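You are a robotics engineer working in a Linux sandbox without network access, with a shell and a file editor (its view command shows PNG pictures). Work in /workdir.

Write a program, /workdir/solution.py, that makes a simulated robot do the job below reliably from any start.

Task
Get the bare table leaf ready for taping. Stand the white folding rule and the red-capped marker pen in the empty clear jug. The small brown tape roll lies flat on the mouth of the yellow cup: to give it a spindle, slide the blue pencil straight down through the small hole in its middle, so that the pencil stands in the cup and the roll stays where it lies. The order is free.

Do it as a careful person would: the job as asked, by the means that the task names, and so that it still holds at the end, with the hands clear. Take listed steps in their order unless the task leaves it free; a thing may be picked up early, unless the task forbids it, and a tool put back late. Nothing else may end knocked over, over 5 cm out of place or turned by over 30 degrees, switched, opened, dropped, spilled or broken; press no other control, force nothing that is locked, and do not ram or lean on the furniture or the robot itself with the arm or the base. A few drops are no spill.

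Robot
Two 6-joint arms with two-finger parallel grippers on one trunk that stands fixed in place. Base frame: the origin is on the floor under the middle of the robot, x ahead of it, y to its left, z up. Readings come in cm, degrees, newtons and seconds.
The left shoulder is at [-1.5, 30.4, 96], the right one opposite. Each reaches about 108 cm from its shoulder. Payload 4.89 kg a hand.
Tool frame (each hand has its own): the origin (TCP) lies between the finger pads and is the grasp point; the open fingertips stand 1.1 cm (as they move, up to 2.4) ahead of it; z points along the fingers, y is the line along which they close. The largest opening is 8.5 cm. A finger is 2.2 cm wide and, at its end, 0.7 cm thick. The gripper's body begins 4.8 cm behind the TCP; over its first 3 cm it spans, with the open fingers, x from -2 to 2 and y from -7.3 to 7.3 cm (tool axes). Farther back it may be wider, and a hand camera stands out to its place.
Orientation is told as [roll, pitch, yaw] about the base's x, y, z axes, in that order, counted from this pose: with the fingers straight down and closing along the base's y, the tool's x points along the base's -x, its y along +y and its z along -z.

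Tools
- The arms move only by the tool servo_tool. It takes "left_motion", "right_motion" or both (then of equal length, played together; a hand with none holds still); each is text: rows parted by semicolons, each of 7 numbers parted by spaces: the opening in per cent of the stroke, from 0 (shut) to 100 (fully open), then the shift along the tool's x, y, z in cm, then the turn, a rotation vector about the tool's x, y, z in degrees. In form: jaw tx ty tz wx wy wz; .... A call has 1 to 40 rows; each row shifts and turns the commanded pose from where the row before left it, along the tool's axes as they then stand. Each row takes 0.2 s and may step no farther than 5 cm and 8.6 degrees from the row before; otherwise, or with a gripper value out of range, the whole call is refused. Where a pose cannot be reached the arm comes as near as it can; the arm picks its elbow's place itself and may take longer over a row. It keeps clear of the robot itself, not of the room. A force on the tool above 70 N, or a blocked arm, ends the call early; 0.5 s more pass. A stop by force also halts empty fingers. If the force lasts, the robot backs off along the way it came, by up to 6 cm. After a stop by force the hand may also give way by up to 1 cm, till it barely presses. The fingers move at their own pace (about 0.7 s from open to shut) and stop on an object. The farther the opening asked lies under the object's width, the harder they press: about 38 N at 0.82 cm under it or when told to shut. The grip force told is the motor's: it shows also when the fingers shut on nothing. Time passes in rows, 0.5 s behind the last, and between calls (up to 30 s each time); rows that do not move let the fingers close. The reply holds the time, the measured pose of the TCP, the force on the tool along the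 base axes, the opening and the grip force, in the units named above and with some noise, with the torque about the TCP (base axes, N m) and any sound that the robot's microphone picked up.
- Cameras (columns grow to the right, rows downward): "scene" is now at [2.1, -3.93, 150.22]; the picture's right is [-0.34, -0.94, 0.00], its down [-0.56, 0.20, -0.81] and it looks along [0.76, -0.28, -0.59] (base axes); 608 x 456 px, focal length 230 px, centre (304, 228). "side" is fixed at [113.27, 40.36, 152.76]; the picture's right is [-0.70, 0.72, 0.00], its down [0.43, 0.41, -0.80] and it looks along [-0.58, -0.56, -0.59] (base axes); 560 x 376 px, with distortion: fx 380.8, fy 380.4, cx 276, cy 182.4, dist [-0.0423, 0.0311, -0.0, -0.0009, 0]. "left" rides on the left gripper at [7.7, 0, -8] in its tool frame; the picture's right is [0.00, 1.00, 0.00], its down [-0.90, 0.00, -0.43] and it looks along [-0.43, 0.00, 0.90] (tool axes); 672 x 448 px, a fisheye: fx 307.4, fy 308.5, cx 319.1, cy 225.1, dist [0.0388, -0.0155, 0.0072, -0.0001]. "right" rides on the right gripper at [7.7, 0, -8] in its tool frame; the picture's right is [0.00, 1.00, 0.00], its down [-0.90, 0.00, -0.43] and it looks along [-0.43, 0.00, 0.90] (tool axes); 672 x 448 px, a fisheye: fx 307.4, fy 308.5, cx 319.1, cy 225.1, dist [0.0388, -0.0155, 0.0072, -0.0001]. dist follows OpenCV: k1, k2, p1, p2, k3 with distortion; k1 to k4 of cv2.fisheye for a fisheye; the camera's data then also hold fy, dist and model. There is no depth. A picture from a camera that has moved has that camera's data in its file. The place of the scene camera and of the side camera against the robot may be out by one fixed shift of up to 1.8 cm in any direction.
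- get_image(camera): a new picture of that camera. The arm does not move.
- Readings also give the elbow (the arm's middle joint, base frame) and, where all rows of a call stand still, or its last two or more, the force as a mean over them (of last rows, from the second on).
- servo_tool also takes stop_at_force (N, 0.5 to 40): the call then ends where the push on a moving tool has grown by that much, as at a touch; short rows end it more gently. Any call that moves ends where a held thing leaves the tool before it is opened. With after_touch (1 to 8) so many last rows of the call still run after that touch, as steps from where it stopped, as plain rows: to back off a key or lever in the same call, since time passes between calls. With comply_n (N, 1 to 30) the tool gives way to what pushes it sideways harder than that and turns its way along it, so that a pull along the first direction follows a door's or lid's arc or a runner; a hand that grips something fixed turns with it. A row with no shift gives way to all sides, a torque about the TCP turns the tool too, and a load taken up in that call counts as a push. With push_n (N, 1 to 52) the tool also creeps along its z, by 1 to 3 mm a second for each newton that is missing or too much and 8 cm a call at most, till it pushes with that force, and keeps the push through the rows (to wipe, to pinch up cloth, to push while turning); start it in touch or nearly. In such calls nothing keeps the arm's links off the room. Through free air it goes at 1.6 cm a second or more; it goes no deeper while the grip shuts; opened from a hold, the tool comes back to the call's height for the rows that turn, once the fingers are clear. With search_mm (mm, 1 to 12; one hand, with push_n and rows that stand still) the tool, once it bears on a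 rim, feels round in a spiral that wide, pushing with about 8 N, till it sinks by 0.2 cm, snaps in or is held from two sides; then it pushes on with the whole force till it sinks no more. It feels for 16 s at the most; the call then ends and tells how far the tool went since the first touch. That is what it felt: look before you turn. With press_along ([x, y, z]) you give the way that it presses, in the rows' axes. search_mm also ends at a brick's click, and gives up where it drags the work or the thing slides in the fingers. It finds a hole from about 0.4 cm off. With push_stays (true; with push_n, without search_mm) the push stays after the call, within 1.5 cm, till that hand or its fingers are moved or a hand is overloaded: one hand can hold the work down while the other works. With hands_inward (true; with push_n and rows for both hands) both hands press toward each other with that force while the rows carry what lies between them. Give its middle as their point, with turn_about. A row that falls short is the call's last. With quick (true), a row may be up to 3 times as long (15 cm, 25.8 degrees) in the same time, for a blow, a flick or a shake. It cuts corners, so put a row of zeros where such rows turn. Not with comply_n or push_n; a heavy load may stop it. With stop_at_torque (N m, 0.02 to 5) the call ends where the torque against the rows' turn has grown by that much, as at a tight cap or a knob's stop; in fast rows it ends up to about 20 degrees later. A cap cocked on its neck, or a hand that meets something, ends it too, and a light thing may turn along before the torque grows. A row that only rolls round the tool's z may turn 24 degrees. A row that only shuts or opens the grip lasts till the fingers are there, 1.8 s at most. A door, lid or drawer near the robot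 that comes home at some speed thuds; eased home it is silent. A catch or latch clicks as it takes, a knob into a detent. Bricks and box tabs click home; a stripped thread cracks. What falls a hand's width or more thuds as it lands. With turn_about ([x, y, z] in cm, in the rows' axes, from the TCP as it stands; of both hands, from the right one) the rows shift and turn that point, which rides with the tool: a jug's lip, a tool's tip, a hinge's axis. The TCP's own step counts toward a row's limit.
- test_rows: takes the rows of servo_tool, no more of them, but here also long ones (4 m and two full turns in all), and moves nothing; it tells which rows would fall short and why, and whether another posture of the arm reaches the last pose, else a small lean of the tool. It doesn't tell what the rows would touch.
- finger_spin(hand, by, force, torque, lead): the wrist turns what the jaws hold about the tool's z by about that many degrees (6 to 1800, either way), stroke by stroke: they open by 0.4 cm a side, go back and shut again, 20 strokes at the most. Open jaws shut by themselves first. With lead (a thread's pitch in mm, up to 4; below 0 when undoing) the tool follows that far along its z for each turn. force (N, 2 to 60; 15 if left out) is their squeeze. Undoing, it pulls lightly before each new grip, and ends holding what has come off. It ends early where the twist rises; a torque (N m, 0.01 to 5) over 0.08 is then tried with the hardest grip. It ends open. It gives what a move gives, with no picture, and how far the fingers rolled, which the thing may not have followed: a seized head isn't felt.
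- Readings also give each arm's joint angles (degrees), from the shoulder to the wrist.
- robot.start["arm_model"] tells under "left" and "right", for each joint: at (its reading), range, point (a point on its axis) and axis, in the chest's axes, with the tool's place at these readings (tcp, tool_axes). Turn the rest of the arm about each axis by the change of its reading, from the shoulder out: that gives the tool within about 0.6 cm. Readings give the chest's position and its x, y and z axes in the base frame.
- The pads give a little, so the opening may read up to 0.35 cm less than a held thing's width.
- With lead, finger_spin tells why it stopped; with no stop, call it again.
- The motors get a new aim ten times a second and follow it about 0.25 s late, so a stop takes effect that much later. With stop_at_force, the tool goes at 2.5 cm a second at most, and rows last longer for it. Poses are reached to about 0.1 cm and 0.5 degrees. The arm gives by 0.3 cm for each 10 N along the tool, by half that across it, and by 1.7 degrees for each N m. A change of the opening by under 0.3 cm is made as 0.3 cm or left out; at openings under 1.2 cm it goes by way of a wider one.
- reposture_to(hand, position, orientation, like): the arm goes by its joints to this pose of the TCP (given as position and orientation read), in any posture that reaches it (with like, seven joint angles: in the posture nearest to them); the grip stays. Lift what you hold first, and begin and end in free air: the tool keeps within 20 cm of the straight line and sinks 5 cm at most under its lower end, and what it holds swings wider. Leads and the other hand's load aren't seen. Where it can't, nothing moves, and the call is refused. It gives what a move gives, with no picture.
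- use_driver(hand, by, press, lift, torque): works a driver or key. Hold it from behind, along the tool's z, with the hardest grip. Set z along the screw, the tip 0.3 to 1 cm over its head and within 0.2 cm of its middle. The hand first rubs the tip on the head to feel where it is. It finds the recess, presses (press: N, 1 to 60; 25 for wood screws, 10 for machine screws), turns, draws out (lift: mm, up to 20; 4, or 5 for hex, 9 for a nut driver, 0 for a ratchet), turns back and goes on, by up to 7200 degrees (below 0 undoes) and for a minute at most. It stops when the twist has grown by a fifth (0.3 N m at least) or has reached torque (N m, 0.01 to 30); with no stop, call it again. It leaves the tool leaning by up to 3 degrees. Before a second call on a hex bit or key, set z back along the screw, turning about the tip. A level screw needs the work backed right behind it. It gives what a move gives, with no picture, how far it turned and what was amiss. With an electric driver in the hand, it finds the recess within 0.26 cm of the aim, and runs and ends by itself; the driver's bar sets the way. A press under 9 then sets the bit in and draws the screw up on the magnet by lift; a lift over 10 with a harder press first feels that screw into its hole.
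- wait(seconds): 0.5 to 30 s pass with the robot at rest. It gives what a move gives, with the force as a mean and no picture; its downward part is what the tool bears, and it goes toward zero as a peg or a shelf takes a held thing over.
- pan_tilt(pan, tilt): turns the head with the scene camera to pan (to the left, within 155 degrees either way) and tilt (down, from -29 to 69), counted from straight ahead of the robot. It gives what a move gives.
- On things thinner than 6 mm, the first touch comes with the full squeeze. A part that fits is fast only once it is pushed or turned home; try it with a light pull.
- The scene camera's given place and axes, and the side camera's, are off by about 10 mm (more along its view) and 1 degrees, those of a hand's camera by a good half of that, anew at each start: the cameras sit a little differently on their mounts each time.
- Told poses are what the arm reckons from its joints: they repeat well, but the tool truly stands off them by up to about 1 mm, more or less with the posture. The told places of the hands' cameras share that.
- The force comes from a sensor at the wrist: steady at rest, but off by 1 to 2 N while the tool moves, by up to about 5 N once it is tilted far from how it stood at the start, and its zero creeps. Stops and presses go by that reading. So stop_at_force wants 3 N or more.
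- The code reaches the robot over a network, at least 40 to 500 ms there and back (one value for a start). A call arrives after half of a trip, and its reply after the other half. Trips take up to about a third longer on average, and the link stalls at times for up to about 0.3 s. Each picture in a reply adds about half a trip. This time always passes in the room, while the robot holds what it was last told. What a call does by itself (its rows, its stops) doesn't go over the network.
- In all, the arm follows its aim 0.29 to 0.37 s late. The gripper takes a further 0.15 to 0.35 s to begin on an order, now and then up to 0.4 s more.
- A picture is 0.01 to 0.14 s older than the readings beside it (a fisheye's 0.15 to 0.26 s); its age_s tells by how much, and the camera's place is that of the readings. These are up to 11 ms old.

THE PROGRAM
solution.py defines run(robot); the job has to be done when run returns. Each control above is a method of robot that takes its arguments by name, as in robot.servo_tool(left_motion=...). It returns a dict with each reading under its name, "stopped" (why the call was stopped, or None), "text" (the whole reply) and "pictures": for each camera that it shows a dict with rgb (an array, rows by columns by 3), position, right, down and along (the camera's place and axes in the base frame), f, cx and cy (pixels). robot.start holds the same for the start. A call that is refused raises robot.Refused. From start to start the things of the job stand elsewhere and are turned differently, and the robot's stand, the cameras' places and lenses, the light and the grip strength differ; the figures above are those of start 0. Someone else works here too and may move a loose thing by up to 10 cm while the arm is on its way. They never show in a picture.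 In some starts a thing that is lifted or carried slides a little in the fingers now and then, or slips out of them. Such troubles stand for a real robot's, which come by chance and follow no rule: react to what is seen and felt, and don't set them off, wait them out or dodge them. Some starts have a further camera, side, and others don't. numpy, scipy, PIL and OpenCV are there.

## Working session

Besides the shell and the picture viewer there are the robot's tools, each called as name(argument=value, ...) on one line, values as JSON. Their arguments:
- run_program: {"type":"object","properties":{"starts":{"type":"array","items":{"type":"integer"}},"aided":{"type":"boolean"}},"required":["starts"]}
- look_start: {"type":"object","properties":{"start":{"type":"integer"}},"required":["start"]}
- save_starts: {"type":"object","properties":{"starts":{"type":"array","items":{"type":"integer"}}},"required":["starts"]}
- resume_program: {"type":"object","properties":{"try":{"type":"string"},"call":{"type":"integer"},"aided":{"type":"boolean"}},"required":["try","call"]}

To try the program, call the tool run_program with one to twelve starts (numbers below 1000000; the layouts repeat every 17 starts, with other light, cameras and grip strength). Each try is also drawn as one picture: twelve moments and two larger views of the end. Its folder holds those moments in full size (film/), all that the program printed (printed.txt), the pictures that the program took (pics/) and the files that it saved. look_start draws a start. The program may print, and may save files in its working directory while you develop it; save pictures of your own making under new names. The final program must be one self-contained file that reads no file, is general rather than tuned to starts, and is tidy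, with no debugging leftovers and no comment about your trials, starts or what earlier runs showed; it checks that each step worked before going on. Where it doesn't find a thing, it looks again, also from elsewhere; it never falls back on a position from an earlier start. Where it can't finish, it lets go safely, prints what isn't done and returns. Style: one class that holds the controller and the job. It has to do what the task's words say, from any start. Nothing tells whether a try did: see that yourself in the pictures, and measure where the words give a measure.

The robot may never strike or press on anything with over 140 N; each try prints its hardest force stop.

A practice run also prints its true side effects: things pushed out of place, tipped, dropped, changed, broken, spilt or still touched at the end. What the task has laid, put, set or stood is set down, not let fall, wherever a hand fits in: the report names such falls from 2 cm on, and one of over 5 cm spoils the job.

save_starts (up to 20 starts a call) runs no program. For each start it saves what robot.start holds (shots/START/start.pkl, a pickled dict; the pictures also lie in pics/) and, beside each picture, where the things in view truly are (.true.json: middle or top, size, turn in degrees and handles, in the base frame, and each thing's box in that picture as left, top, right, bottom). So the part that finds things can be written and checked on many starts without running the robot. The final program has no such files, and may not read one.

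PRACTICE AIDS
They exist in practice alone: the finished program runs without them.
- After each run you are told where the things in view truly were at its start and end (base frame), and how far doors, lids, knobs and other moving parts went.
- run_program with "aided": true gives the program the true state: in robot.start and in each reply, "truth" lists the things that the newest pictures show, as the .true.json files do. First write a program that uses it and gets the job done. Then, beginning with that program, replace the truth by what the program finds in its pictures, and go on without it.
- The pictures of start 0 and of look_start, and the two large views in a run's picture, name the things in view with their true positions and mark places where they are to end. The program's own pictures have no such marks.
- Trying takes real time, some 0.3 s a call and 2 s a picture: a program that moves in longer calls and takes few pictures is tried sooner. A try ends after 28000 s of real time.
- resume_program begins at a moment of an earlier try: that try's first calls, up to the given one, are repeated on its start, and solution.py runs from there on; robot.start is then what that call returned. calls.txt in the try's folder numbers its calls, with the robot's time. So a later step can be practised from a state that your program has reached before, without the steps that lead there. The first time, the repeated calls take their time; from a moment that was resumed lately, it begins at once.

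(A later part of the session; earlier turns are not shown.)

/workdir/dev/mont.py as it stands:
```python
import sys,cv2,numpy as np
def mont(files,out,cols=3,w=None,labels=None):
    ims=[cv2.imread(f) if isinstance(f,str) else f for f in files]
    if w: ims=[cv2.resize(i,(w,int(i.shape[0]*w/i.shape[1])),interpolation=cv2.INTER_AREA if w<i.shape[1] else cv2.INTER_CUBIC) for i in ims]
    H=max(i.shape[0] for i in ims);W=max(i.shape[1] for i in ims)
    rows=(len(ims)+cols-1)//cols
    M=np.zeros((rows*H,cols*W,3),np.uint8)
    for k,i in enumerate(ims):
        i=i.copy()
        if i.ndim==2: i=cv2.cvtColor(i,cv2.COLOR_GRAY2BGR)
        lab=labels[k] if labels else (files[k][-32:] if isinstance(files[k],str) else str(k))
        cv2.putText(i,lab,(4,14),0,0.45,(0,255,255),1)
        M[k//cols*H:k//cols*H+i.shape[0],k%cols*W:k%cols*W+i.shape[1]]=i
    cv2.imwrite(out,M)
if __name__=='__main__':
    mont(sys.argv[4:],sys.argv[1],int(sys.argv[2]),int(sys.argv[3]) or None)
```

View /tmp/a.png

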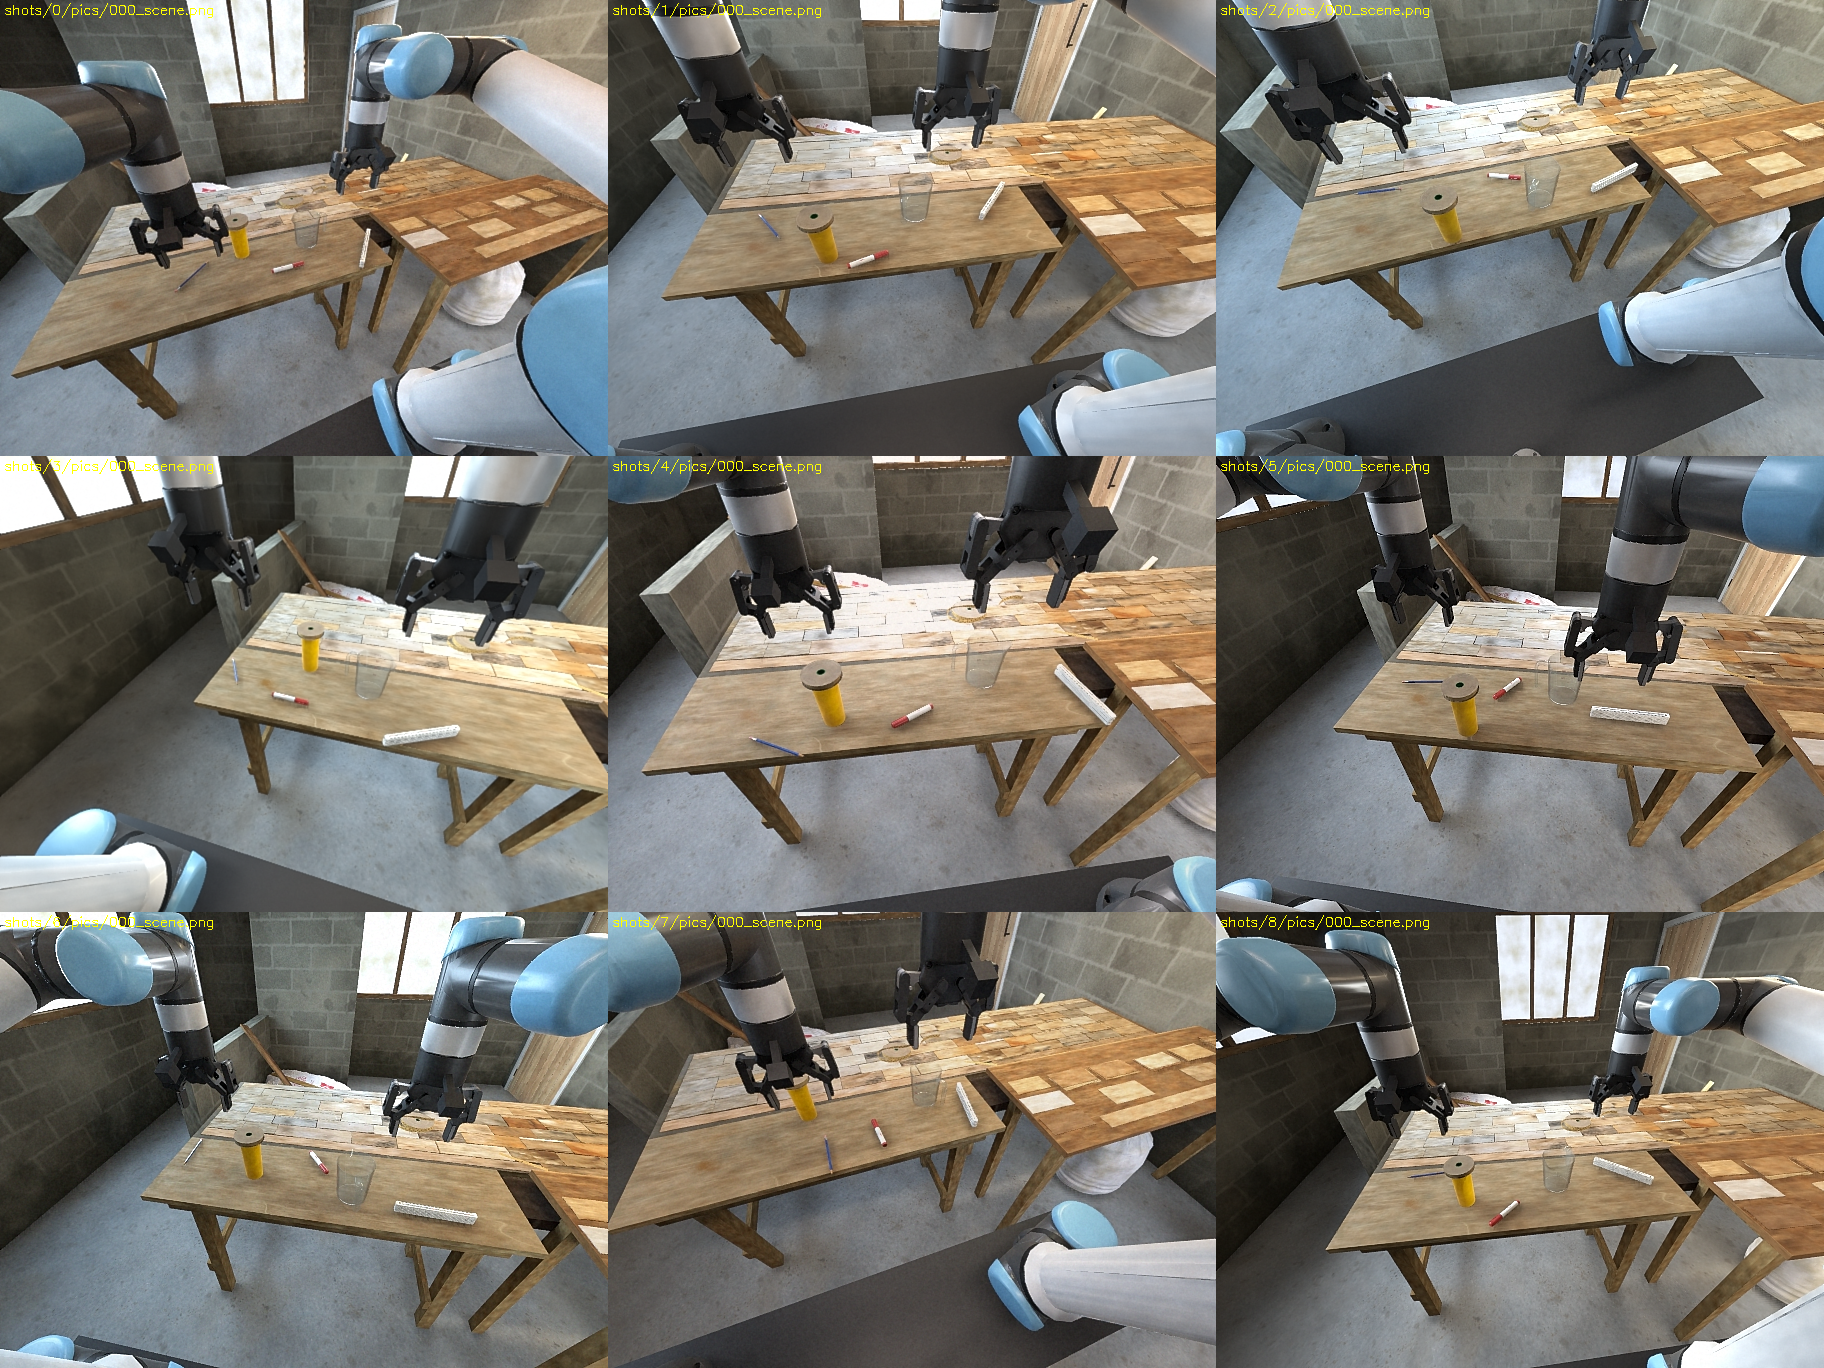

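View /tmp/b.png

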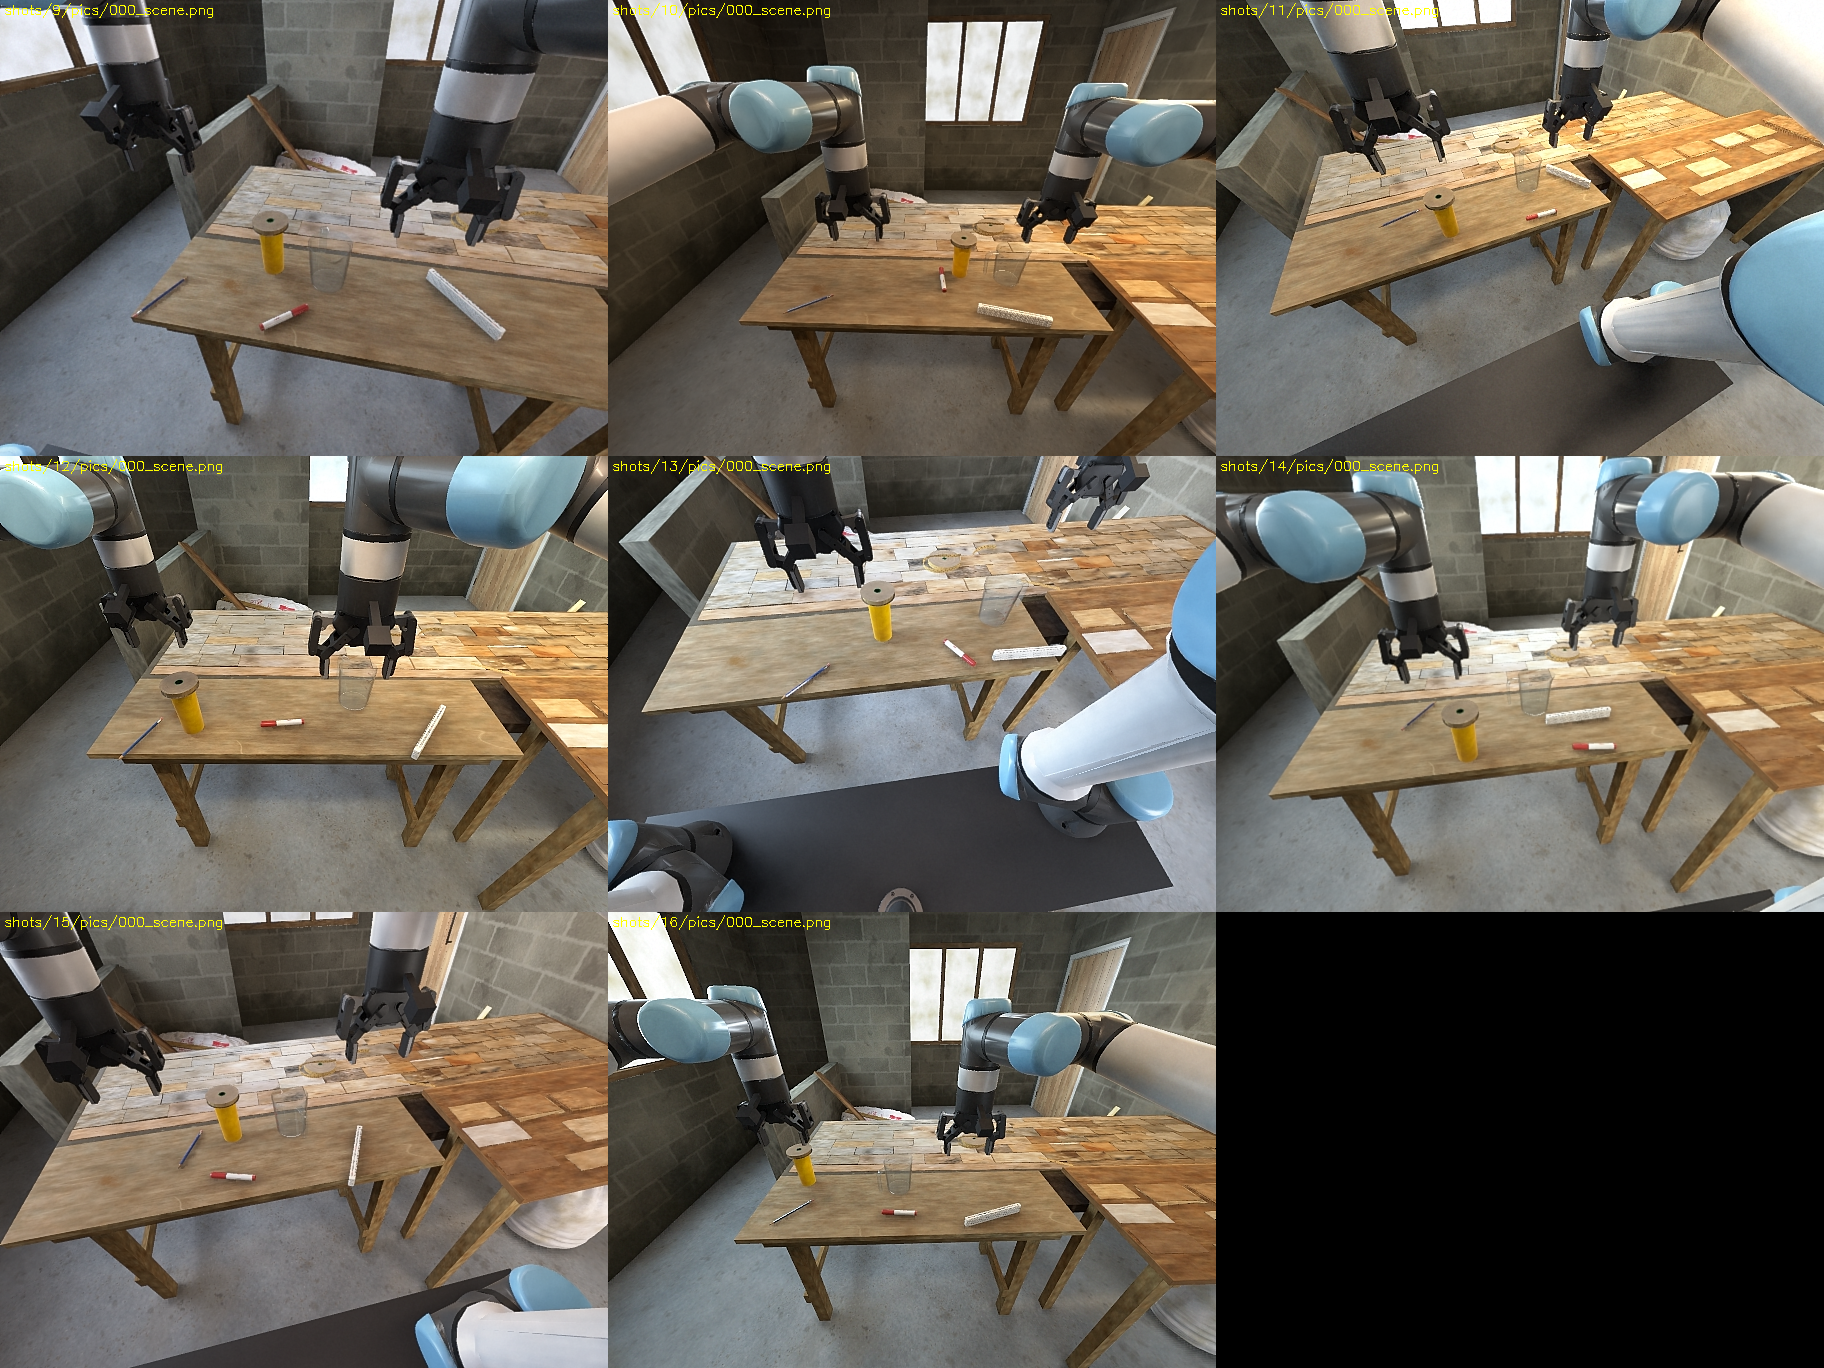

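```bash
cd /workdir; python3 dev/mont.py /tmp/a.png 3 0 shots/{1,2,4,9,12,13}/pics/000_left.png shots/{2,9,15}/pics/000_right.png; python3 - <<'E'
import pickle,glob,numpy as np
for s in range(17):
    st=pickle.load(open(f'/workdir/shots/{s}/start.pkl','rb'))
    print(s,[(k,p['rgb'].shape[:2],p['f'],p['cx'],p['cy'],p.get('model'),list(np.round(p.get('dist',[]),3))) for k,p in st['pictures'].items() if k in('left','scene')], st['pictures']['scene']['position'])
E
```

```text
0 [('scene', (456, 608), 229.5, 304.0, 228.0, None, []), ('left', (448, 672), 307.4, 319.1, 225.1, 'fisheye', [np.float64(0.039), np.float64(-0.016), np.float64(0.007), np.float64(-0.0)])] [  2.1   -3.93 150.22]
1 [('scene', (456, 608), 255.5, 304.0, 228.0, None, []), ('left', (448, 672), 307.4, 319.1, 225.1, 'fisheye', [np.float64(0.039), np.float64(-0.016), np.float64(0.007), np.float64(-0.0)])] [  1.79  -1.67 148.65]
2 [('scene', (456, 608), 242.3, 304.0, 228.0, None, []), ('left', (448, 672), 307.4, 319.1, 225.1, 'fisheye', [np.float64(0.039), np.float64(-0.016), np.float64(0.007), np.float64(-0.0)])] [  0.51  -2.98 147.39]
3 [('scene', (456, 608), 260.7, 304.0, 228.0, None, []), ('left', (448, 672), 307.4, 319.1, 225.1, 'fisheye', [np.float64(0.039), np.float64(-0.016), np.float64(0.007), np.float64(-0.0)])] [  1.76   2.84 148.99]
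4 [('scene', (456, 608), 292.7, 304.0, 228.0, None, []), ('left', (448, 672), 307.4, 319.1, 225.1, 'fisheye', [np.float64(0.039), np.float64(-0.016), np.float64(0.007), np.float64(-0.0)])] [  2.    -1.35 148.89]
5 [('scene', (456, 608), 279.1, 304.0, 228.0, None, []), ('left', (448, 672), 307.4, 319.1, 225.1, 'fisheye', [np.float64(0.039), np.float64(-0.016), np.float64(0.007), np.float64(-0.0)])] [  2.28   1.16 149.34]
6 [('scene', (456, 608), 263.2, 304.0, 228.0, None, []), ('left', (448, 672), 307.4, 319.1, 225.1, 'fisheye', [np.float64(0.039), np.float64(-0.016), np.float64(0.007), np.float64(-0.0)])] [  2.64   1.97 150.25]
7 [('scene', (456, 608), 248.6, 304.0, 228.0, None, []), ('left', (448, 672), 307.4, 319.1, 225.1, 'fisheye', [np.float64(0.039), np.float64(-0.016), np.float64(0.007), np.float64(-0.0)])] [  0.87  -3.29 147.94]
8 [('scene', (456, 608), 228.9, 304.0, 228.0, None, []), ('left', (448, 672), 307.4, 319.1, 225.1, 'fisheye', [np.float64(0.039), np.float64(-0.016), np.float64(0.007), np.float64(-0.0)])] [  2.92  -1.13 150.63]
9 [('scene', (456, 608), 297.8, 304.0, 228.0, None, []), ('left', (448, 672), 307.4, 319.1, 225.1, 'fisheye', [np.float64(0.039), np.float64(-0.016), np.float64(0.007), np.float64(-0.0)])] [  2.59   2.3  150.27]
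10 [('scene', (456, 608), 239.1, 304.0, 228.0, None, []), ('left', (448, 672), 307.4, 319.1, 225.1, 'fisheye', [np.float64(0.039), np.float64(-0.016), np.float64(0.007), np.float64(-0.0)])] [  3.23   0.36 151.3 ]
11 [('scene', (456, 608), 226.6, 304.0, 228.0, None, []), ('left', (448, 672), 307.4, 319.1, 225.1, 'fisheye', [np.float64(0.039), np.float64(-0.016), np.float64(0.007), np.float64(-0.0)])] [  0.67  -3.98 148.01]
12 [('scene', (456, 608), 290.4, 304.0, 228.0, None, []), ('left', (448, 672), 307.4, 319.1, 225.1, 'fisheye', [np.float64(0.039), np.float64(-0.016), np.float64(0.007), np.float64(-0.0)])] [ 2.6500e+00 -9.0000e-02  1.4992e+02]
13 [('scene', (456, 608), 246.2, 304.0, 228.0, None, []), ('left', (448, 672), 307.4, 319.1, 225.1, 'fisheye', [np.float64(0.039), np.float64(-0.016), np.float64(0.007), np.float64(-0.0)])] [  0.36  -1.38 146.81]
14 [('scene', (456, 608), 273.1, 304.0, 228.0, None, []), ('left', (448, 672), 307.4, 319.1, 225.1, 'fisheye', [np.float64(0.039), np.float64(-0.016), np.float64(0.007), np.float64(-0.0)])] [  2.67  -1.66 150.19]
15 [('scene', (456, 608), 278.7, 304.0, 228.0, None, []), ('left', (448, 672), 307.4, 319.1, 225.1, 'fisheye', [np.float64(0.039), np.float64(-0.016), np.float64(0.007), np.float64(-0.0)])] [  1.78  -2.19 148.77]
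16 [('scene', (456, 608), 229.9, 304.0, 228.0, None, []), ('left', (448, 672), 307.4, 319.1, 225.1, 'fisheye', [np.float64(0.039), np.float64(-0.016), np.float64(0.007), np.float64(-0.0)])] [  3.26  -0.24 151.36]
```

View /tmp/a.png

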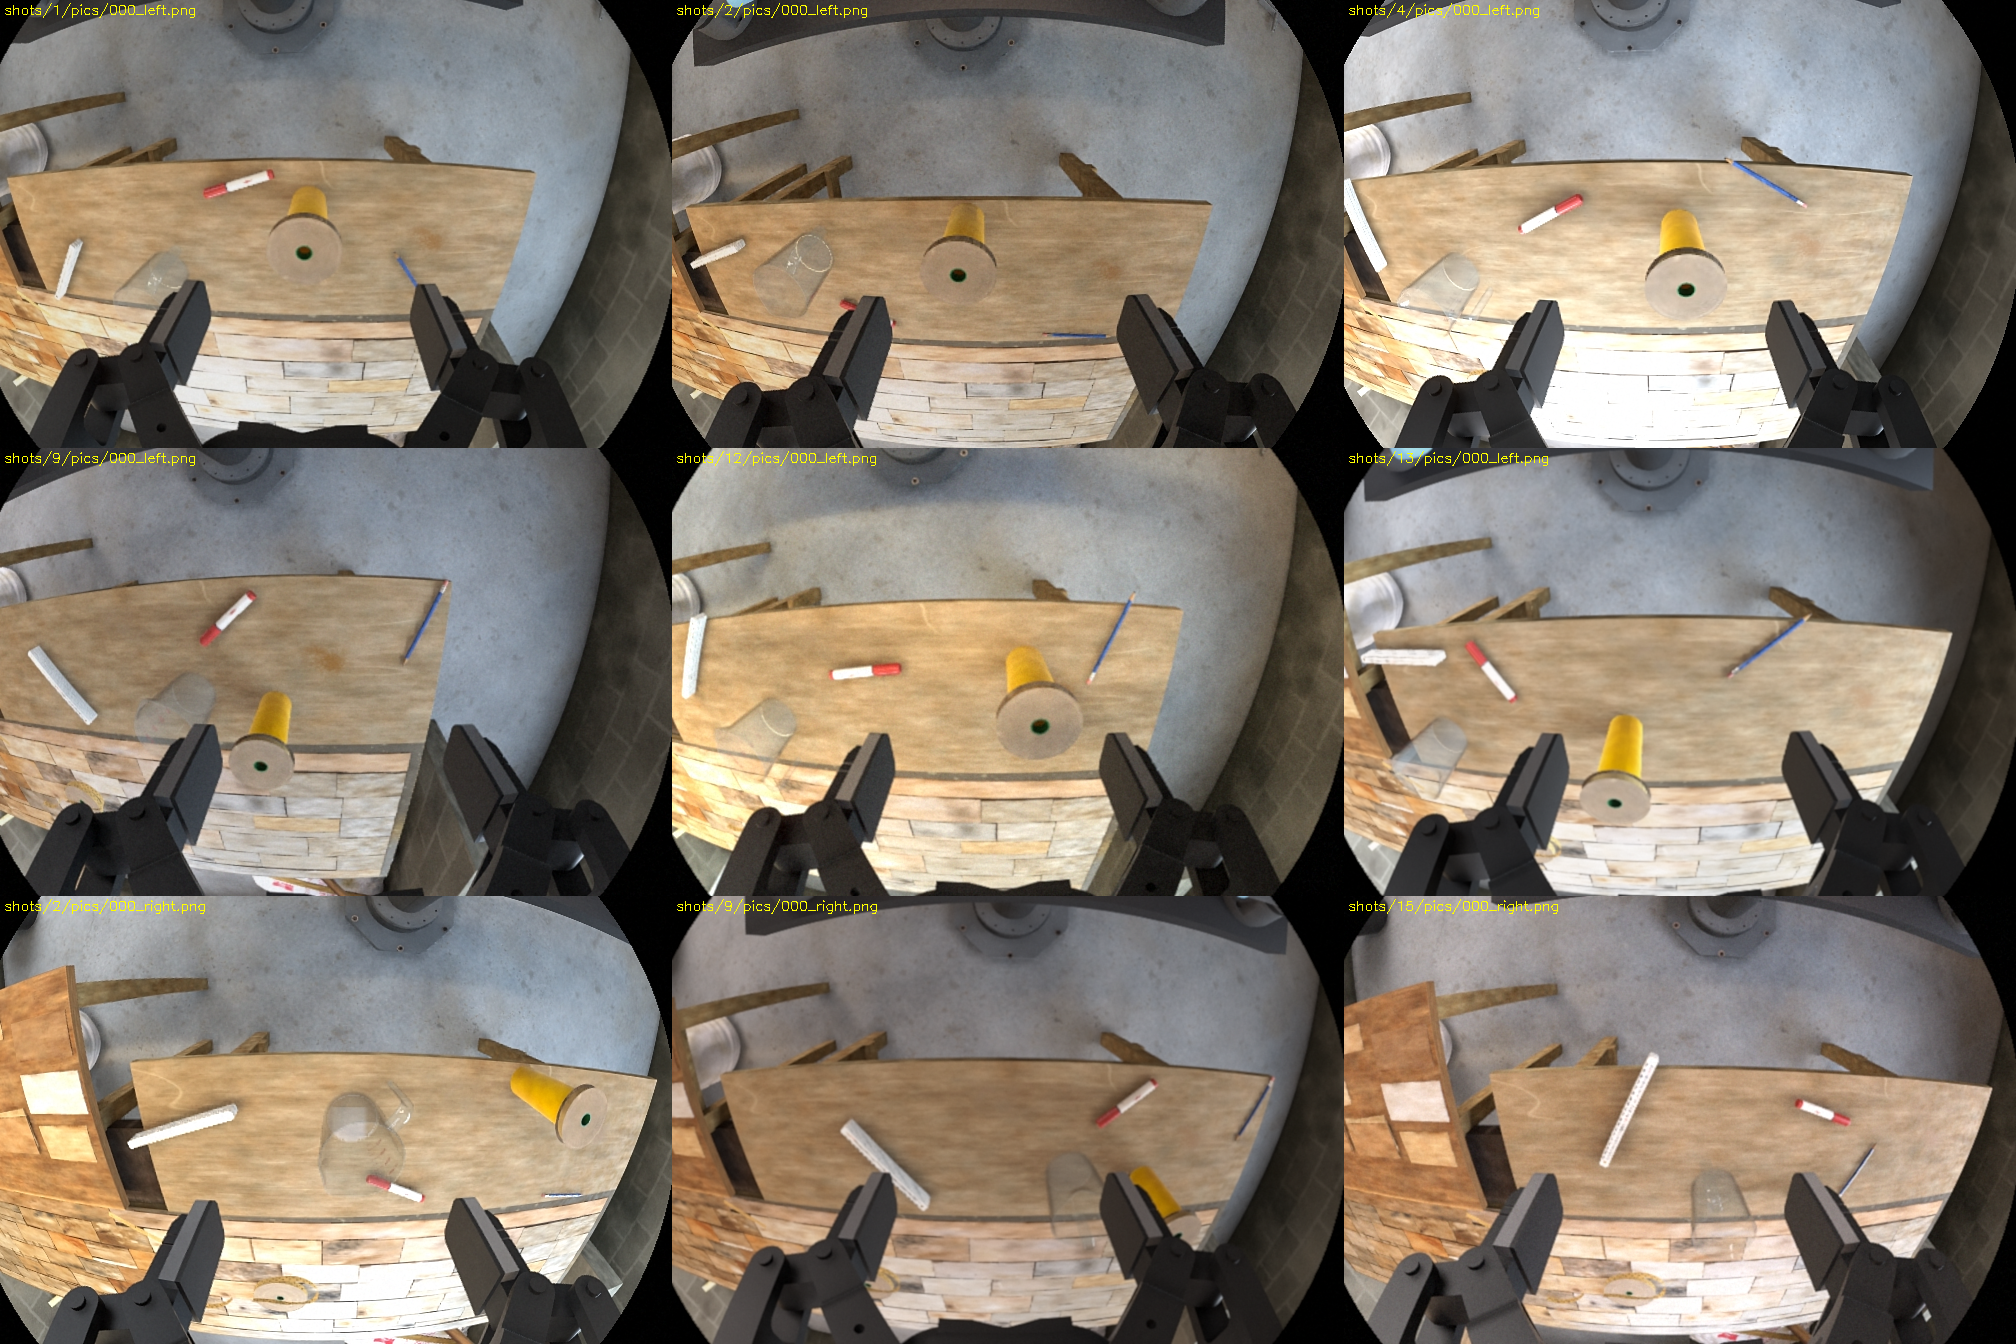

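```bash
cd /workdir; python3 - <<'E'
import pickle,glob,numpy as np
from scipy.spatial.transform import Rotation as Ro
np.set_printoptions(precision=2,suppress=True,linewidth=200)
R0=np.diag([-1.,1,-1])
for s in range(17):
    st=pickle.load(open(f'/workdir/shots/{s}/start.pkl','rb'))
    for h in ('left','right'):
        R=Ro.from_euler('xyz',st[h+'_orientation'],degrees=True).as_matrix()@R0
        p=st['pictures'][h]
        C=np.array([p['right'],p['down'],p['along']]).T
        m=st['arm_model'][h]
        P=np.array(m['point']);A=np.array(m['axis'])
        print(s,h,R.T@(p['position']-st[h+'_position']),(R.T@C).T.ravel(),np.array(m['at']),np.array(m['tcp'])+st['chest position']-st[h+'_position'], P[0], np.round((P[5]-P[0])@A[1],2))
E
python3 dev/mont.py /tmp/a.png 3 0 shots/{1,4,6,9,12,16}/pics/000_side.png
```

```text
0 left [ 7.81 -0.07 -8.05] [ 0.    1.    0.   -0.9   0.   -0.43 -0.43 -0.    0.9 ] [32.73 -2.08  0.   82.85 80.84 90.05 32.65] [ 0.    0.   -0.01] [ 6. 42.  0.] -13.4
0 right [ 7.78  0.01 -8.02] [-0.    1.    0.   -0.9  -0.   -0.43 -0.43 -0.    0.9 ] [ -7.71 -13.59   0.    85.69  72.08  89.97  -7.7 ] [ 0.   -0.02 -0.02] [  6. -42.   0.] 13.4
1 left [ 7.57  0.11 -8.08] [-0.    1.    0.   -0.9  -0.   -0.43 -0.43 -0.    0.9 ] [15.77 -5.39  0.   78.33 73.02 89.93 15.86] [ 0.01 -0.01  0.02] [ 6. 42.  0.] -13.4
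1 right [ 7.59 -0.03 -8.04] [-0.    1.    0.   -0.9  -0.   -0.43 -0.43 -0.    0.9 ] [16.4  -4.78  0.   77.67 72.83 89.95 16.32] [-0.01  0.01  0.02] [  6. -42.   0.] 13.4
2 left [ 7.79  0.   -8.08] [-0.    1.    0.   -0.9  -0.   -0.43 -0.43 -0.    0.9 ] [27.21 -7.21  0.   79.71 72.51 89.9  27.38] [0.02 0.   0.03] [ 6. 42.  0.] -13.39
2 right [ 7.72  0.06 -8.04] [-0.    1.    0.   -0.9   0.   -0.43 -0.43 -0.    0.9 ] [ -5.67 -12.33   0.    85.91  73.66  89.96  -5.69] [0.01 0.01 0.01] [  6. -42.   0.] 13.4
3 left [ 7.81 -0.03 -8.04] [-0.    1.   -0.   -0.9  -0.   -0.43 -0.43 -0.    0.9 ] [  3.16 -15.43   0.    79.51  64.12  89.99   3.16] [-0.03  0.   -0.01] [ 6. 42.  0.] -13.4
3 right [ 7.73  0.08 -8.03] [-0.    1.    0.   -0.9  -0.   -0.43 -0.43 -0.    0.9 ] [30.   -1.95  0.   68.86 66.91 90.05 30.07] [-0.03  0.    0.02] [  6. -42.   0.] 13.4
4 left [ 7.72 -0.12 -8.04] [ 0.    1.    0.   -0.9   0.   -0.43 -0.43 -0.    0.9 ] [21.23 -0.77  0.   80.19 79.47 90.01 21.13] [ 0.   -0.01 -0.01] [ 6. 42.  0.] -13.41
4 right [ 7.75 -0.02 -7.95] [-0.    1.    0.   -0.9   0.   -0.43 -0.43 -0.    0.9 ] [ 19.27 -14.14   0.    78.15  64.06  89.93  19.27] [ 0.   -0.02 -0.02] [  6. -42.   0.] 13.4
5 left [ 7.72 -0.14 -8.05] [ 0.    1.   -0.   -0.9  -0.   -0.43 -0.43  0.    0.9 ] [ 3.43 -4.63  0.   80.44 75.82 90.    3.45] [0.01 0.   0.01] [ 6. 42.  0.] -13.4
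5 right [ 7.79  0.01 -8.03] [-0.    1.   -0.   -0.9  -0.   -0.43 -0.43  0.    0.9 ] [30.63 -4.22  0.   82.12 77.92 90.   30.62] [0.01 0.02 0.01] [  6. -42.   0.] 13.4
6 left [ 7.78 -0.07 -8.03] [ 0.    1.    0.   -0.9   0.   -0.43 -0.43 -0.    0.9 ] [-2.07 -9.45  0.   84.15 74.72 89.99 -2.07] [0.01 0.   0.01] [ 6. 42.  0.] -13.4
6 right [ 7.77  0.06 -8.02] [ 0.    1.    0.   -0.9   0.   -0.43 -0.43 -0.    0.9 ] [21.02 -0.66  0.   77.95 77.35 89.87 21.08] [-0.01  0.01  0.01] [  6. -42.   0.] 13.4
7 left [ 7.62  0.12 -8.04] [ 0.    1.   -0.   -0.9   0.   -0.43 -0.43  0.    0.9 ] [33.82 -0.82  0.   82.49 81.76 89.98 33.81] [0.02 0.02 0.  ] [ 6. 42.  0.] -13.4
7 right [ 7.61 -0.01 -8.03] [ 0.    1.    0.   -0.9   0.   -0.43 -0.43 -0.    0.9 ] [ 16.29 -17.25   0.    79.98  62.78  89.95  16.3 ] [0.02 0.01 0.01] [  6. -42.   0.] 13.4
8 left [ 7.65 -0.11 -8.05] [ 0.    1.    0.   -0.9   0.   -0.43 -0.43 -0.    0.9 ] [17.35 -4.06  0.   78.22 74.08 89.98 17.32] [ 0.03 -0.03 -0.01] [ 6. 42.  0.] -13.4
8 right [ 7.74 -0.06 -8.04] [ 0.    1.    0.   -0.9   0.   -0.43 -0.43 -0.    0.9 ] [-1.88 -1.21  0.   80.99 79.89 90.01 -1.92] [ 0.   -0.02  0.01] [  6. -42.   0.] 13.4
9 left [ 7.55 -0.01 -8.04] [ 0.    1.   -0.   -0.9  -0.   -0.43 -0.43  0.    0.9 ] [ -8.93 -14.01   0.    84.13  70.14  90.    -8.92] [ 0.02  0.01 -0.02] [ 6. 42.  0.] -13.4
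9 right [ 7.67 -0.1  -8.03] [-0.    1.   -0.   -0.9  -0.   -0.43 -0.43  0.    0.9 ] [30.55 -3.9   0.   79.98 76.11 89.96 30.55] [0.01 0.01 0.01] [  6. -42.   0.] 13.4
10 left [ 7.57 -0.06 -8.05] [ 0.    1.    0.   -0.9   0.   -0.43 -0.43 -0.    0.9 ] [19.09 -2.67  0.   79.31 76.67 90.01 19.11] [ 0.01 -0.02  0.02] [ 6. 42.  0.] -13.4
10 right [ 7.69 -0.11 -8.  ] [ 0.    1.   -0.   -0.9   0.   -0.43 -0.43  0.    0.9 ] [ 0.81 -7.78  0.   87.14 79.42 89.96  0.78] [-0.02 -0.02  0.  ] [  6. -42.   0.] 13.4
11 left [ 7.81 -0.03 -8.04] [-0.    1.   -0.   -0.9  -0.   -0.43 -0.43  0.    0.9 ] [36.58  5.98  0.   62.3  68.32 89.98 36.58] [-0.01  0.    0.02] [ 6. 42.  0.] -13.4
11 right [ 7.75  0.06 -8.03] [-0.    1.   -0.   -0.9  -0.   -0.43 -0.43  0.    0.9 ] [ -8.72 -15.43   0.    91.27  75.87  89.97  -8.71] [-0.02  0.02  0.01] [  6. -42.   0.] 13.4
12 left [ 7.65 -0.14 -8.07] [-0.    1.    0.   -0.9   0.   -0.43 -0.43 -0.    0.9 ] [-0.34 -4.03  0.   85.32 81.27 90.   -0.37] [-0.01 -0.01  0.  ] [ 6. 42.  0.] -13.41
12 right [ 7.75 -0.06 -8.05] [ 0.    1.    0.   -0.9   0.   -0.43 -0.43 -0.    0.9 ] [30.35 -4.3   0.   80.83 76.6  90.03 30.37] [0.01 0.   0.  ] [  6. -42.   0.] 13.4
13 left [ 7.66  0.18 -8.09] [ 0.    1.    0.   -0.9   0.   -0.43 -0.43  0.    0.9 ] [33.24 -1.42  0.   82.29 80.89 89.98 33.23] [-0.01  0.02  0.02] [ 6. 42.  0.] -13.4
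13 right [ 7.58  0.05 -8.03] [ 0.    1.    0.   -0.9   0.   -0.43 -0.43  0.    0.9 ] [-19.93  -5.38   0.    86.12  80.73  90.   -19.95] [0.   0.01 0.01] [  6. -42.   0.] 13.4
14 left [ 7.67 -0.15 -8.06] [-0.    1.    0.   -0.9  -0.   -0.43 -0.43 -0.    0.9 ] [23.25  1.62  0.   78.4  79.84 89.81 23.28] [ 0.02  0.   -0.  ] [ 6. 42.  0.] -13.39
14 right [ 7.79 -0.05 -8.02] [-0.    1.    0.   -0.9  -0.   -0.43 -0.43 -0.    0.9 ] [ 6.69 -1.88  0.   79.53 77.65 90.    6.7 ] [ 0.    0.01 -0.01] [  6. -42.   0.] 13.4
15 left [ 7.77 -0.06 -8.06] [ 0.    1.    0.   -0.9   0.   -0.43 -0.43  0.    0.9 ] [14.97 -6.87  0.   81.86 75.04 89.98 14.99] [-0.01 -0.01  0.02] [ 6. 42.  0.] -13.4
15 right [ 7.73  0.04 -8.02] [ 0.    1.    0.   -0.9   0.   -0.43 -0.43 -0.    0.9 ] [  8.15 -12.53   0.    82.08  69.59  90.01   8.15] [0. 0. 0.] [  6. -42.   0.] 13.4
16 left [ 7.64 -0.12 -8.05] [-0.    1.    0.   -0.9  -0.   -0.43 -0.43 -0.    0.9 ] [-0.77 -7.92  0.   81.26 73.34 89.98 -0.73] [ 0.01 -0.03  0.01] [ 6. 42.  0.] -13.4
16 right [ 7.78 -0.08 -8.01] [-0.    1.   -0.   -0.9  -0.   -0.43 -0.43 -0.    0.9 ] [19.89 -1.9   0.   78.97 77.09 90.   19.88] [-0.03 -0.02  0.02] [  6. -42.   0.] 13.4
```

View /tmp/a.png

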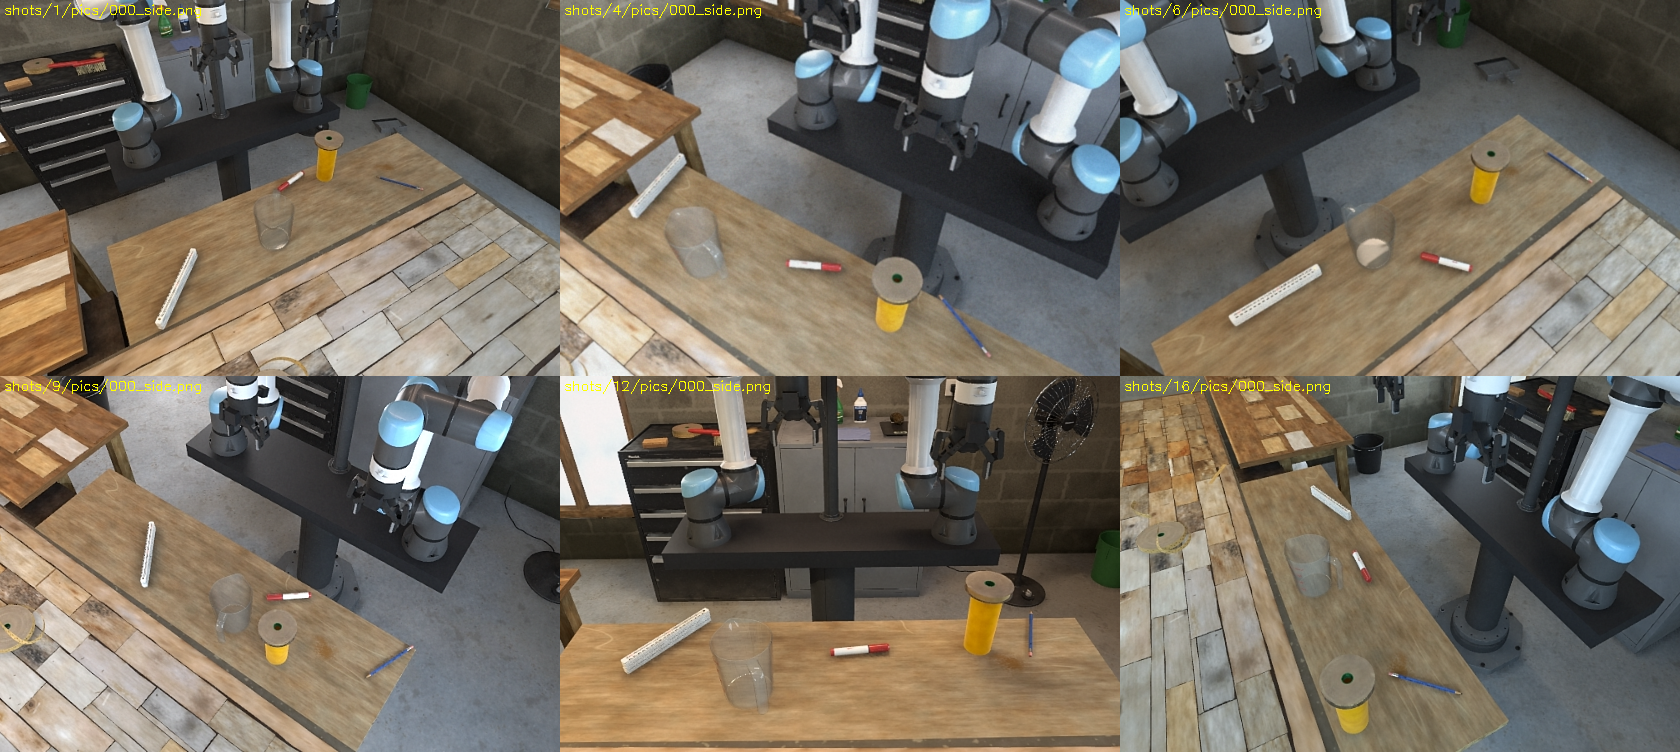

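```bash
cd /workdir; cat > solution.py <<'E'
import numpy as np, pickle, time, os
from scipy.spatial.transform import Rotation as Ro, Slerp
R0=np.diag([-1.,1,-1])
def tool(yaw,pitch=0,roll=0):
    return Ro.from_euler('xyz',[roll,pitch,yaw],degrees=True).as_matrix()@R0
class X:
    def __init__(s,robot):
        s.r=robot; s.st=robot.start; s.log=[]
        s.jaw={'left':100,'right':100}
    def pose(s,h):
        return np.array(s.st[h+'_position']), Ro.from_euler('xyz',s.st[h+'_orientation'],degrees=True).as_matrix()@R0
    def go(s,h,p,R,**k):
        p0,Ra=s.pose(h); p=np.array(p,float)
        rv=Ro.from_matrix(Ra.T@R).as_rotvec(degrees=True)
        n=int(max(1,np.ceil(np.linalg.norm(p-p0)/4),np.ceil(np.linalg.norm(rv)/8)))
        rows=[];Rc=Ra
        for i in range(n):
            t=Rc.T@(p-p0)/n
            rows.append(' '.join('%.4f'%v for v in [s.jaw[h],*t,*(rv/n)]))
            Rc=Rc@Ro.from_rotvec(rv/n,degrees=True).as_matrix()
        t0=time.time()
        s.st=s.r.servo_tool(**{h+'_motion':'; '.join(rows)},**k)
        q,Rq=s.pose(h)
        print(h,'go',p,n,'err',np.round(q-p,2),np.round(Ro.from_matrix(Rq.T@R).as_rotvec(degrees=True),2),s.st['stopped'],list(s.st['pictures']),s.st['clock'],s.st[h+'_joint angles'],'real %.1f'%(time.time()-t0))
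    def snap(s,c,tag):
        t0=time.time()
        r=s.r.get_image(camera=c)
        print('snap',tag,list(r.keys()),'real %.1f'%(time.time()-t0))
        s.log.append((tag,c,r,{k:v for k,v in s.st.items() if k!='pictures'}))
def run(robot):
    x=X(robot)
    print(os.getcwd(),os.listdir('.'))
    T={t['name']:t for t in robot.start['truth']} if isinstance(robot.start['truth'],list) else robot.start['truth']
    print(T)
    x.go('left',[55,30,122],tool(0))
    print(x.st['text'])
    x.snap('left','l0'); print(x.log[-1][2]['text'])
    cup=np.array(T['wetting cup']['centre']); pen=np.array(T['pencil']['centre']); jug=np.array(T['measuring jug']['centre']);mk=np.array(T['marker pen']['centre']);ru=np.array(T['folding rule']['centre'])
    x.go('right',[55,-30,122],tool(0)); x.snap('right','r0')
    x.go('left',[cup[0],cup[1],112],tool(0)); x.snap('left','cup1')
    x.go('left',[cup[0]+3.5,cup[1],105],tool(0,25)); x.snap('left','cup2')
    x.go('left',[pen[0],pen[1],112],tool(0)); x.snap('left','pen1')
    x.go('left',[pen[0]+3,pen[1],92],tool(0,25)); x.snap('left','pen2')
    x.go('left',[pen[0],pen[1],115],tool(0))
    x.go('right',[jug[0]-3,jug[1],120],tool(0)); x.snap('right','jug1')
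    x.go('right',[jug[0]+3.5,jug[1],112],tool(0,25)); x.snap('right','jug2')
    x.go('right',[jug[0]-5,jug[1],104],tool(0,0)); x.snap('right','jug3')
    x.go('right',[jug[0]-12,jug[1],104],tool(0,-30)); x.snap('right','jug4')
    x.go('right',[ru[0]-5,ru[1],110],tool(0,0)); x.snap('right','rule1')
    x.go('right',[ru[0]-2,ru[1],94],tool(0,10)); x.snap('right','rule2')
    x.go('right',[55,-30,120],tool(0))
    x.go('right',[55,-10,120],tool(0,0,70)); 
    x.go('left',[55,15,118],tool(0,0,0)); x.snap('right','hand1')
    x.go('left',[55,15,118],tool(90,0,0)); x.snap('right','hand2')
    x.jaw['left']=10
    x.go('left',[55,15,118],tool(90,0,0)); x.go('left',[55,15,118],tool(90,0,0));x.snap('right','hand3'); x.snap('left','closed')
    print(robot.test_rows(left_motion='10 0 0 -80 0 0 0'))
    pickle.dump(x.log,open('log.pkl','wb'))
E
```

```text
(no output)
```

run_program(starts=[1], aided=true)

```text
start 1: the program ran to its end; ended at 51 s after 36 calls; force stops 0; side effects: none; picture: runs/002_start1/film.png
truly, at the start (base frame, cm): marker pen middle [52.9, 3.0, 82.9], turned -73.0 degrees; measuring jug middle [71.6, -14.5, 89.2], turned 145.0 degrees; folding rule middle [74.7, -47.3, 83.7], turned 138.0 degrees; pencil middle [74.0, 37.9, 82.4], turned -144.0 degrees; wetting cup middle [56.6, 15.8, 90.3], turned -44.0 degrees; small tape roll middle [56.6, 15.8, 99.3], turned -44.0 degrees
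truly, at the end (base frame, cm): marker pen middle [52.9, 3.0, 82.9], turned -73.0 degrees; measuring jug middle [71.6, -14.5, 89.2], turned 145.0 degrees; folding rule middle [74.7, -47.3, 83.7], turned 138.0 degrees; pencil middle [74.0, 37.9, 82.4], turned -144.0 degrees; wetting cup middle [56.6, 15.8, 90.3], turned -44.0 degrees; small tape roll middle [56.6, 15.8, 99.3], turned -44.0 degrees
94. ] 5 err [ 0.   -0.04 -0.09] [-0.1 -0.1  0. ] None [] 33.9 [-15.1, 32.5, 0.0, 75.9, 98.7, 92.7, -14.9] real 0.8
snap rule2 ['stopped', 'text', 'taken', 'truth', 'pictures'] real 0.9
right go [ 55. -30. 120.] 9 err [ 0.03 -0.05 -0.01] [-0.1  0.   0.2] None [] 37.2 [-1.6, -0.2, 0.0, 81.8, 81.6, 90.1, -1.9] real 0.9
right go [ 55. -10. 120.] 9 err [0.01 0.04 0.05] [-0.2  -0.29 -0.21] None [] 39.9 [-4.8, 0.1, 0.0, 101.3, 87.7, 20.8, -14.2] real 0.8
left go [ 55.  15. 118.] 8 err [ 0.03 -0.01  0.01] [ 0.1 -0.1  0.1] None [] 42.4 [15.0, 7.3, 0.0, 76.7, 83.9, 90.1, 15.1] real 0.9
snap hand1 ['stopped', 'text', 'taken', 'truth', 'pictures'] real 1.0
left go [ 55.  15. 118.] 12 err [-0.01 -0.03 -0.01] [-0.2 -0.1  0.2] None [] 46.2 [15.0, 7.1, 0.0, 77.1, 84.4, 90.0, 105.2] real 1.0
snap hand2 ['stopped', 'text', 'taken', 'truth', 'pictures'] real 0.9
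left go [ 55.  15. 118.] 1 err [-0.01 -0.03  0.  ] [-0.2 -0.1  0. ] None [] 48.5 [15.0, 7.1, 0.0, 77.1, 84.4, 90.0, 105.1] real 0.5
left go [ 55.  15. 118.] 1 err [0.04 0.04 0.01] [ 0.2 -0.   0. ] None [] 49.7 [14.9, 7.4, 0.0, 76.6, 83.8, 89.9, 104.9] real 0.3
snap hand3 ['stopped', 'text', 'taken', 'truth', 'pictures'] real 0.8
snap closed ['stopped', 'text', 'taken', 'truth', 'pictures'] real 0.9
{'stopped': None, 'text': 'left hand would fall short: row 1 (row 1: joint 3 at its end (1 is at the shoulder); short by 57.7 cm and 0.0 degrees; no clear posture reaches the last pose from here)', 'left hand would fall short': 'row 1 (row 1: joint 3 at its end (1 is at the shoulder); short by 57.7 cm and 0.0 degrees; no clear posture reaches the last pose from here)', 'truth': [{'name': 'marker pen', 'centre': [52.9, 3.0, 82.9], 'size': [13.5, 2.0, 1.8], 'yaw': -73.0, 'tilt': 0, 'foot_top_z': [82.0, 83.8]}, {'name': 'measuring jug', 'centre': [71.6, -14.5, 89.2], 'size': [17.3, 12.0, 14.5], 'yaw': 145.0, 'tilt': 0, 'foot_top_z': [82.0, 96.5], 'handles': [[65.0, -10.0, 90.0]]}, {'name': 'folding rule', 'centre': [74.7, -47.3, 83.7], 'size': [23.5, 1.7, 3.4], 'yaw': 138.0, 'tilt': 0, 'foot_top_z': [82.0, 85.4]}, {'name': 'pencil', 'centre': [74.0, 37.9, 82.4], 'size': [17.2, 0.8, 0.8], 'yaw': -144.0, 'tilt': 0, 'foot_top_z': [82.0, 82.8]}, {'name': 'wetting cup', 'centre': [56.6, 15.8, 90.3], 'size': [6.8, 6.8, 16.5], 'yaw': -44.0, 'tilt': 0, 'foot_top_z': [82.0, 98.5]}, {'name': 'small tape roll', 'centre': [56.6, 15.8, 99.3], 'size': [9.0, 9.0, 1.6], 'yaw': -44.0, 'tilt': 0, 'foot_top_z': [98.5, 100.1]}], 'pictures': {}}
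```

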